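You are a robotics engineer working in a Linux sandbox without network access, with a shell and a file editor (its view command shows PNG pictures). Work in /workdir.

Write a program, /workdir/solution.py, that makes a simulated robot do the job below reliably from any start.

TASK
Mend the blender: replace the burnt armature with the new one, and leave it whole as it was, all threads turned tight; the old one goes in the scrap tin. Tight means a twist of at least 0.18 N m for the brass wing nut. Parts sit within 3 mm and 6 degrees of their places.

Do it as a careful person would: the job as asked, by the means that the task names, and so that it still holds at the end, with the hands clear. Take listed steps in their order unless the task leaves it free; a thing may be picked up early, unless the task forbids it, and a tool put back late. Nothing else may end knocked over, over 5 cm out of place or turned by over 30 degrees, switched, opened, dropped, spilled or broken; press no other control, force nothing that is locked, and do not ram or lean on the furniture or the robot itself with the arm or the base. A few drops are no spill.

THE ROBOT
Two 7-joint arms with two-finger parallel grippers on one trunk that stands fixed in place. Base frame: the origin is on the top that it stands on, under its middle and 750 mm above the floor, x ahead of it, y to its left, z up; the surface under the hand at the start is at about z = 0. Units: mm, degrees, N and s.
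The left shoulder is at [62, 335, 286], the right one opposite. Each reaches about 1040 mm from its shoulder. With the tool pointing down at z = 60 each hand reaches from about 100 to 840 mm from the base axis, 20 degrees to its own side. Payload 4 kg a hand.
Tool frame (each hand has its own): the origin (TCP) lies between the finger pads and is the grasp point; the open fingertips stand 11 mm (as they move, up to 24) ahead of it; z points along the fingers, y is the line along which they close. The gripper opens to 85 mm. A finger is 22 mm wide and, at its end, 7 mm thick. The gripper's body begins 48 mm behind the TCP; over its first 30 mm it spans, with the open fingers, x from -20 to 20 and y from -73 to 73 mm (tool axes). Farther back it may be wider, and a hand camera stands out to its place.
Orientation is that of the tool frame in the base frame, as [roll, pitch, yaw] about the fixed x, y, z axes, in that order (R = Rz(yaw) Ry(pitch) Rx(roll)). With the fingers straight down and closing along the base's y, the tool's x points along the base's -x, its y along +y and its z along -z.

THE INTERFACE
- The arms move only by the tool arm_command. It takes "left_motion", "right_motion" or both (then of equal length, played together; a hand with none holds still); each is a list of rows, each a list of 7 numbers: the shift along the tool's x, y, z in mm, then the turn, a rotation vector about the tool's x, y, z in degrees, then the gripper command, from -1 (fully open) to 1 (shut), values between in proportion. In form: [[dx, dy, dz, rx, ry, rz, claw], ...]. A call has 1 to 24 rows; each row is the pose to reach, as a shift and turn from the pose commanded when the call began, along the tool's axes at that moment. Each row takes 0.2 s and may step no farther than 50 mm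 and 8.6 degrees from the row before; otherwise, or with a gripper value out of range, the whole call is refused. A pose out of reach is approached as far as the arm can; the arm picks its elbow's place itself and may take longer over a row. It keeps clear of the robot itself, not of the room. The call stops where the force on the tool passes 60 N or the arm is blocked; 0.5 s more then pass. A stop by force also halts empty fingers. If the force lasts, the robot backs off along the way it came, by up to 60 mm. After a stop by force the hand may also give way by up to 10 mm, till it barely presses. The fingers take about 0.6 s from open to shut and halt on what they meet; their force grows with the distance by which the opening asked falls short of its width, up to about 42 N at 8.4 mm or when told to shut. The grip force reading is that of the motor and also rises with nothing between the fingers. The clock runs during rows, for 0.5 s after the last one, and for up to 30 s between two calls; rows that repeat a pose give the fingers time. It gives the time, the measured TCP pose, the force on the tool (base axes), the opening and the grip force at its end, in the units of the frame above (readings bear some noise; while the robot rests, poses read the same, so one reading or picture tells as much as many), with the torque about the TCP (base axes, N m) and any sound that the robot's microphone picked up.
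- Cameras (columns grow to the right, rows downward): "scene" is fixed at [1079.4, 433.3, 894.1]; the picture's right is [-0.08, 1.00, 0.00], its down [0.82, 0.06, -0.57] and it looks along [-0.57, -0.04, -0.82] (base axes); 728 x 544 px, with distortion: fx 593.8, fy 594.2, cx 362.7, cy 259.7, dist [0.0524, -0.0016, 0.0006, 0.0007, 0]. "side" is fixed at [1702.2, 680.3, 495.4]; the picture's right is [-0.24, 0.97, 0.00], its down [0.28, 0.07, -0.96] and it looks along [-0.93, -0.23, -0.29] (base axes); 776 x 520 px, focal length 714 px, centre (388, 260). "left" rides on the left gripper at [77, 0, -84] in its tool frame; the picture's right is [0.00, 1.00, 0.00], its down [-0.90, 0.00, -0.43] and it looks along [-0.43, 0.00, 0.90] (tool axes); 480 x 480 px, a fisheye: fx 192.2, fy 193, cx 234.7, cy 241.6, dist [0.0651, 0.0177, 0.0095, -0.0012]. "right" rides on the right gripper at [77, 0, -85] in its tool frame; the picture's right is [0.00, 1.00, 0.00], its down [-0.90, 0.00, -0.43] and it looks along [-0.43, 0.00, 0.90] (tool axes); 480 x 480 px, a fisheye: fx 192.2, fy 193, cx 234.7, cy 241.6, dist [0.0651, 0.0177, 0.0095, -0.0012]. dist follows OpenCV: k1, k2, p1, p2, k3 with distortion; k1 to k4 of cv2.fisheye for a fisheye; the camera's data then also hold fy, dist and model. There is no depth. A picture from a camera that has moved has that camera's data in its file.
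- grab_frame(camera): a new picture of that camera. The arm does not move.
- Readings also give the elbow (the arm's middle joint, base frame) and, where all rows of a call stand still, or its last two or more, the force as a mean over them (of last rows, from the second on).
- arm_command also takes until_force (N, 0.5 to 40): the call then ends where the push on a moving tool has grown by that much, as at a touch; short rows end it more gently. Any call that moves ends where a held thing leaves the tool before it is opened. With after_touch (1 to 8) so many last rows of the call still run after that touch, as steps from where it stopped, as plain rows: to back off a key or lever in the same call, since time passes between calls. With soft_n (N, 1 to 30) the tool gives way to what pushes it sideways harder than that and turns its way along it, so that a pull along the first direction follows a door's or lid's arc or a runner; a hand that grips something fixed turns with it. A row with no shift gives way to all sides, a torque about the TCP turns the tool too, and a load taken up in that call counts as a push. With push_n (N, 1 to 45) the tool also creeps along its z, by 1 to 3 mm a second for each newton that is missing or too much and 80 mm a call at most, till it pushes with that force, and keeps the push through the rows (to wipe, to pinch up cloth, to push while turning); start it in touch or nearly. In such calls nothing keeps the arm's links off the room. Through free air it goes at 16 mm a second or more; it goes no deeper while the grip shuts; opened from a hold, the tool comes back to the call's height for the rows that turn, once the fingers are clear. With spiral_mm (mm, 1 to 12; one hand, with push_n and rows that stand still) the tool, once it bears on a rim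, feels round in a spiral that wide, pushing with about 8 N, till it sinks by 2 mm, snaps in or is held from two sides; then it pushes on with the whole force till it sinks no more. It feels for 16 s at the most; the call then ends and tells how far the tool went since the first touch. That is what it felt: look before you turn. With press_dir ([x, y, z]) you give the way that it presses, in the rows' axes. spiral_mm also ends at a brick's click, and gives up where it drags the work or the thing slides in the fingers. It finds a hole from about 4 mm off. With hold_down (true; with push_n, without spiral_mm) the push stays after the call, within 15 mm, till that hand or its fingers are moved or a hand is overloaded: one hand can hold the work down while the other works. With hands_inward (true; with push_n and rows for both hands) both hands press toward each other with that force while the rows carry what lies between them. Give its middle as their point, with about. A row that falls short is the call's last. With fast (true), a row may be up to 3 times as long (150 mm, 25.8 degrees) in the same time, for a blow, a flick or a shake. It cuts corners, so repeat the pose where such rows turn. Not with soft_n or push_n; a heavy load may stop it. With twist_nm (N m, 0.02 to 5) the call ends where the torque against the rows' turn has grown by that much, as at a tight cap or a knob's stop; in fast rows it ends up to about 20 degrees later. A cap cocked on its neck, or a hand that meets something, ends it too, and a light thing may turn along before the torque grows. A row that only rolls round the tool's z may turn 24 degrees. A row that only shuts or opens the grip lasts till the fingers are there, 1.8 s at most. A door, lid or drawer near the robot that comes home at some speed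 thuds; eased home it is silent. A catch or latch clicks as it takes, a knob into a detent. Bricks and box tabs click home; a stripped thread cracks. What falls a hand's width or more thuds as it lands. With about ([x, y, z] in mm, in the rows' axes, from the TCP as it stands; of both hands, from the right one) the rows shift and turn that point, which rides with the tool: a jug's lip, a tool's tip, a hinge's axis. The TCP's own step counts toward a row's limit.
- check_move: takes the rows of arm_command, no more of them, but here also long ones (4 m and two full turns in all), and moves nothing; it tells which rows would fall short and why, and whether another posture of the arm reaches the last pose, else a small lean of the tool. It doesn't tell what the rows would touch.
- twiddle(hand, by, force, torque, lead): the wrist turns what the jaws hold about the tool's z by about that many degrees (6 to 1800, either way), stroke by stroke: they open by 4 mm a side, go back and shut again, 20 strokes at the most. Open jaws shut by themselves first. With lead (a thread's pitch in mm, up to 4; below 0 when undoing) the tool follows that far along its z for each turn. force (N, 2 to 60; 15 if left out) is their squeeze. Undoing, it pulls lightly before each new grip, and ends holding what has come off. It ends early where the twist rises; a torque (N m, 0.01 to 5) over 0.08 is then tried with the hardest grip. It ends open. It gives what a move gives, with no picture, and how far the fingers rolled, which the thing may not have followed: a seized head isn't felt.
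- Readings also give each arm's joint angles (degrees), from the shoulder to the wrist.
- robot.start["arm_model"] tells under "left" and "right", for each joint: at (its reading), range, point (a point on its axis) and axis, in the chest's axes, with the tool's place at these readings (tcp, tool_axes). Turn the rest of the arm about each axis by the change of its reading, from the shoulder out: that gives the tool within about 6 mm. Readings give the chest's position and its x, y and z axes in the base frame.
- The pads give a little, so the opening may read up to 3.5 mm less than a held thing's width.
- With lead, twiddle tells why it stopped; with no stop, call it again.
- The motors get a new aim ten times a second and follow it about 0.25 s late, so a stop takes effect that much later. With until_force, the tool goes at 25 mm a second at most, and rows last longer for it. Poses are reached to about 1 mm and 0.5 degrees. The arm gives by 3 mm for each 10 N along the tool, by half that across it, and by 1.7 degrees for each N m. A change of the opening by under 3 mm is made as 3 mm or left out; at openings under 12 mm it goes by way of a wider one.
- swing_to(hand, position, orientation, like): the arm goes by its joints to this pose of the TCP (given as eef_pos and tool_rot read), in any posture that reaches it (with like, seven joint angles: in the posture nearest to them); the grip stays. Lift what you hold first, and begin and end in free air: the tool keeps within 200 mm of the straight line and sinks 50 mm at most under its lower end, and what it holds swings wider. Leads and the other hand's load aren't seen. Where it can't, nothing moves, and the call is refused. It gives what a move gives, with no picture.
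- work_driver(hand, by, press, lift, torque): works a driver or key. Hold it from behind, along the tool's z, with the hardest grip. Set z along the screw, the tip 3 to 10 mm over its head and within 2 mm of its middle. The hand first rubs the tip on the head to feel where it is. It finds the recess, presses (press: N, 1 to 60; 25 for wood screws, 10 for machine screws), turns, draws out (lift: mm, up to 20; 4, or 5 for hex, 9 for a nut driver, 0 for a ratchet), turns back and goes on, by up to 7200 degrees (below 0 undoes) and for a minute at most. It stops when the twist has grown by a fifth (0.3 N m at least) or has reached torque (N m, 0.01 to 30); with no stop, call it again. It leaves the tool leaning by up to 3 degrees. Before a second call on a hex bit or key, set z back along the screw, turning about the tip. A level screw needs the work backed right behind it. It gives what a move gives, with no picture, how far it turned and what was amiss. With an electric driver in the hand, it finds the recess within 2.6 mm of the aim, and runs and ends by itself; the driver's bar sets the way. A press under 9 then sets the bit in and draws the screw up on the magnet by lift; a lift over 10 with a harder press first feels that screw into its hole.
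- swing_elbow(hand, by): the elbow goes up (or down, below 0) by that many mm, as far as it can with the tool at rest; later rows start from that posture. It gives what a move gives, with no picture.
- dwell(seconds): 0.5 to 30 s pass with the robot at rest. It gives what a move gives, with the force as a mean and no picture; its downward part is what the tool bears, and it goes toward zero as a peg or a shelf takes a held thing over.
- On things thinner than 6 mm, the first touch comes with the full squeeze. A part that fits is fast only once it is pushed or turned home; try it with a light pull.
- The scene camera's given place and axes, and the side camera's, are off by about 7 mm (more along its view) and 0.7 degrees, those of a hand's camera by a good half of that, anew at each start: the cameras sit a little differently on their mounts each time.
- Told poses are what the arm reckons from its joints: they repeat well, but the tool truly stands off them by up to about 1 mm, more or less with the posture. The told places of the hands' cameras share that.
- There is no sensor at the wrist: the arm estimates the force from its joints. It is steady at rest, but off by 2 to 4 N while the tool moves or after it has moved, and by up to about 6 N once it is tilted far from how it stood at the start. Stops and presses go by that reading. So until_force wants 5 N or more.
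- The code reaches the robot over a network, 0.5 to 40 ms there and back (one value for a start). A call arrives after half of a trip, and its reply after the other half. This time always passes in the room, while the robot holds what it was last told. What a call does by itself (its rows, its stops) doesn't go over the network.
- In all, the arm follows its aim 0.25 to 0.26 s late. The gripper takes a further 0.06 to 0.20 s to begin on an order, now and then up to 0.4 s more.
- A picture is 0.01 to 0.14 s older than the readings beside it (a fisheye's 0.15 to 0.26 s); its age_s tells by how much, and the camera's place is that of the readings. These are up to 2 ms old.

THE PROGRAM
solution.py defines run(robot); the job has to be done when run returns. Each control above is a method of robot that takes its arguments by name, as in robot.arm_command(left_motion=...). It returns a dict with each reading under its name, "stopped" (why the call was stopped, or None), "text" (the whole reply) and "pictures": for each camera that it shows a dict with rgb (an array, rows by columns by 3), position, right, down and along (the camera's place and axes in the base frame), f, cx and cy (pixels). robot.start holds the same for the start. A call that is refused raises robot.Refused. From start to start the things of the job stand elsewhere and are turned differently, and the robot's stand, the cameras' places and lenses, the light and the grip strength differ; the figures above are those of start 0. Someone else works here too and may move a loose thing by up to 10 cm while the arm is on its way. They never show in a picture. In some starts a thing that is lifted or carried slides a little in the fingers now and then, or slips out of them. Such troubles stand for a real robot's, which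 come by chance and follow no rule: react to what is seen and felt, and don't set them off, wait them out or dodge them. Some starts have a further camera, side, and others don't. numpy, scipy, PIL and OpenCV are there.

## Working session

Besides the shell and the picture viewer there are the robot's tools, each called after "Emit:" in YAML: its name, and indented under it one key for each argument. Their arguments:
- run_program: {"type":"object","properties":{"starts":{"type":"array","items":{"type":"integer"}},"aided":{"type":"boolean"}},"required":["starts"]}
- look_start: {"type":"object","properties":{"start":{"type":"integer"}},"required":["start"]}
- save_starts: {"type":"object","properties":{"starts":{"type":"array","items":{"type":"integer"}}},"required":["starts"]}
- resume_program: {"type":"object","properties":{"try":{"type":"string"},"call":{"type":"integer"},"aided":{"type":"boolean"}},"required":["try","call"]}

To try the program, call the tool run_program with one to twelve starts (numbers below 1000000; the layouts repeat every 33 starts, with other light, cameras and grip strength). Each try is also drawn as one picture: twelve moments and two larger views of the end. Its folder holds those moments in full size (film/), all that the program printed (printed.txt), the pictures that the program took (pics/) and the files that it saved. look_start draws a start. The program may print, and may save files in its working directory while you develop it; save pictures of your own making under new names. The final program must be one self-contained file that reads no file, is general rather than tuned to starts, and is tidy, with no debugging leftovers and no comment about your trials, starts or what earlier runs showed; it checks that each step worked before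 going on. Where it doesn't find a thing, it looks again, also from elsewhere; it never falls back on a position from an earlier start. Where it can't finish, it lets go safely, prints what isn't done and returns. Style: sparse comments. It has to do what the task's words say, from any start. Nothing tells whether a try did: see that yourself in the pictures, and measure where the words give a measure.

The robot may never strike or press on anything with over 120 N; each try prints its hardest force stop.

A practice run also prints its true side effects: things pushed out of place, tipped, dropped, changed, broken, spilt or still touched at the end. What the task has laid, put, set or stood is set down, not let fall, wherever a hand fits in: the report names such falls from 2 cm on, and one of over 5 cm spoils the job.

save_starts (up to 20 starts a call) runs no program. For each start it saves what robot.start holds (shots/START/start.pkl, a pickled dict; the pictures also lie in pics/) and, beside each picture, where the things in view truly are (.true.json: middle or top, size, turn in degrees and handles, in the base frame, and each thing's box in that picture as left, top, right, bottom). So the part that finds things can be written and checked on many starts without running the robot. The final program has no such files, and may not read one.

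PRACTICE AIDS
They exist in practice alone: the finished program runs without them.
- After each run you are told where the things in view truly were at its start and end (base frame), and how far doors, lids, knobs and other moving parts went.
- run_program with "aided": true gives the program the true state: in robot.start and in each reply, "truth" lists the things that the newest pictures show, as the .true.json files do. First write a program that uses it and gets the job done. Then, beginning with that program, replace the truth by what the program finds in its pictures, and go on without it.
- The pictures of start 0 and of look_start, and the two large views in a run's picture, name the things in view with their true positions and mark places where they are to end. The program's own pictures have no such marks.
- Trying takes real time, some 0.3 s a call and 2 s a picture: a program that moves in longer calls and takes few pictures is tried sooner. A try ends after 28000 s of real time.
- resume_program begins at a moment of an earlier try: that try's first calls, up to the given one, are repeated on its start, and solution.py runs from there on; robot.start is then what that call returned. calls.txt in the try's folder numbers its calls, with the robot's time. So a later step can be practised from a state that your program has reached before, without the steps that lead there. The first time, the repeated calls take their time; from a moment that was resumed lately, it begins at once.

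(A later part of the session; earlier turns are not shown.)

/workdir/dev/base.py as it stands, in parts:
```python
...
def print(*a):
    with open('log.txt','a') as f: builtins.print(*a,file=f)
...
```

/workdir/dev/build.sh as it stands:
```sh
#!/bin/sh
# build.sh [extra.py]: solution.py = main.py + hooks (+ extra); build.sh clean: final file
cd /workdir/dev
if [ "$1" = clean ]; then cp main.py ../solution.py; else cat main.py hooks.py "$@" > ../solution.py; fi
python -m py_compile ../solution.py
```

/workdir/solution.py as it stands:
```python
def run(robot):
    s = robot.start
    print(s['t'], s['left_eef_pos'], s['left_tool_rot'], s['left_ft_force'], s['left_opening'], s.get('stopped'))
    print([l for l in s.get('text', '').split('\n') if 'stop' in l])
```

```bash
cd /workdir/dev && ./build.sh && cd .. && python - <<'EOF'
import glob, json, numpy as np, cv2
F = sorted(glob.glob('runs/040_start1041/pics/*_left.png'))
sel = [f for f in F if 484 <= int(f.split('/')[-1][:3]) <= 530][:8]
print([f.split('/')[-1] for f in sel])
T = []
for f in sel:
    im = cv2.imread(f)[110:370, 105:365]
    im = cv2.resize(im, None, fx=1.5, fy=1.5, interpolation=cv2.INTER_CUBIC)
    cv2.putText(im, f.split('/')[-1][:3], (5, 20), 0, 0.6, (0, 255, 255), 2)
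    T.append(im)
while len(T) < 8: T.append(T[0] * 0)
cv2.imwrite('dev/bracket_ends.png', np.vstack([np.hstack(T[:4]), np.hstack(T[4:])]))
EOF
```

```text
['486_left.png', '490_left.png', '493_left.png', '496_left.png', '500_left.png', '506_left.png', '509_left.png', '523_left.png']
```

View /workdir/dev/bracket_ends.png

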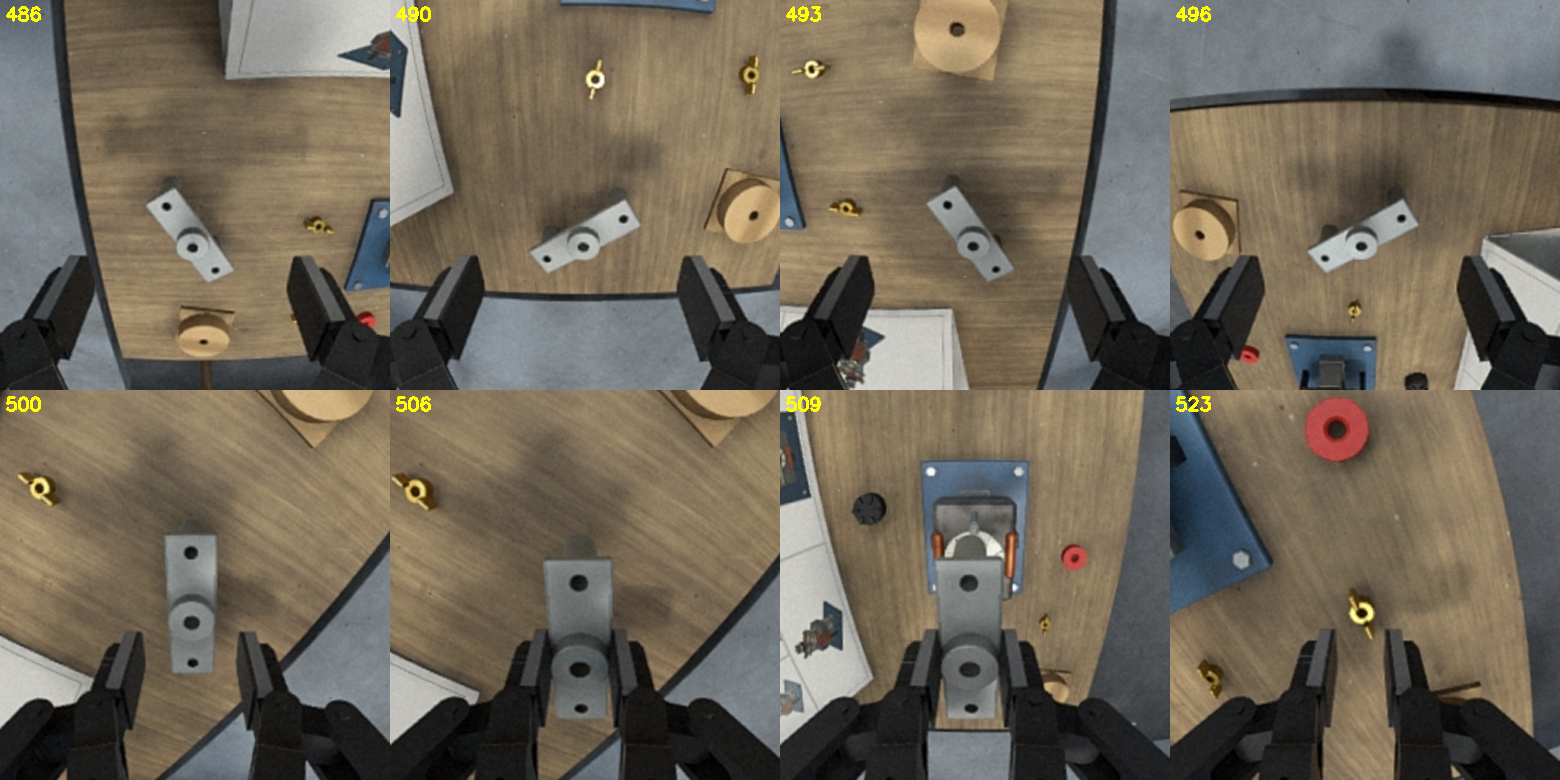

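Emit:
run_program:
  starts: [1046]
  aided: true

```text
start 1046: the program ran to its end; ended at 1074 s after 561 calls; force stops 0; side effects: none; picture: runs/043_start1046/film.png
truly, at the start (base frame, mm): new armature middle [562.0, 294.0, 78.0], turned 44.0 degrees; cream cooling fan middle [595.0, 494.0, 106.0], turned 45.0 degrees; top bracket middle [595.0, 494.0, 108.0], turned 45.0 degrees; red water slinger middle [595.0, 494.0, 138.0], turned 45.0 degrees; black jar coupler middle [595.0, 494.0, 155.0], turned 45.0 degrees; brass wing nut middle [571.0, 470.0, 132.0], turned 45.0 degrees; brass wing nut middle [619.0, 518.0, 132.0], turned 45.0 degrees; burnt armature middle [595.0, 494.0, 90.0], turned 45.0 degrees; mixer tray top [771.0, 657.0, 4.0], turned 45.0 degrees; blender leaflet middle [367.0, 714.0, 133.0], turned 43.0 degrees; blender motor frame middle [595.0, 494.0, 69.0], turned 45.0 degrees
truly, at the end (base frame, mm): new armature middle [595.0, 494.0, 90.0], turned 44.0 degrees; cream cooling fan middle [595.0, 494.0, 106.0], turned 43.0 degrees; top bracket middle [595.0, 494.0, 108.0], turned 45.0 degrees; red water slinger middle [595.0, 494.0, 138.0], turned 46.0 degrees; black jar coupler middle [595.0, 495.0, 155.0], turned 46.0 degrees; brass wing nut middle [571.0, 470.0, 132.0], turned 64.0 degrees; brass wing nut middle [619.0, 518.0, 132.0], turned 66.0 degrees; burnt armature middle [745.0, 654.0, 56.0], turned 55.0 degrees; mixer tray top [770.0, 656.0, 4.0], turned 47.0 degrees; blender motor frame middle [595.0, 494.0, 69.0], turned 45.0 degrees; wooden armature block middle [561.0, 294.0, 12.0], turned 44.0 degrees; scrap tin middle [770.0, 656.0, 40.0], turned 47.0 degrees; blender leaflet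 middle [367.0, 714.0, 133.0], turned 43.0 degrees
The blender is mended.
```

```bash
cd /workdir/dev && ./build.sh clean && cd .. && cmp solution.py runs/040_start1036/solution.py && echo "identical to the tested file"; grep -n -E "open\(|pickle|truth|print\(" solution.py; awk 'length>120' solution.py | wc -l
```

```text
identical to the tested file
1363:        print('The blender is mended.')
1365:        print(f'Stopped: {trouble}. Not done: {"; ".join(name for name, _, _ in steps)}.')
0
```

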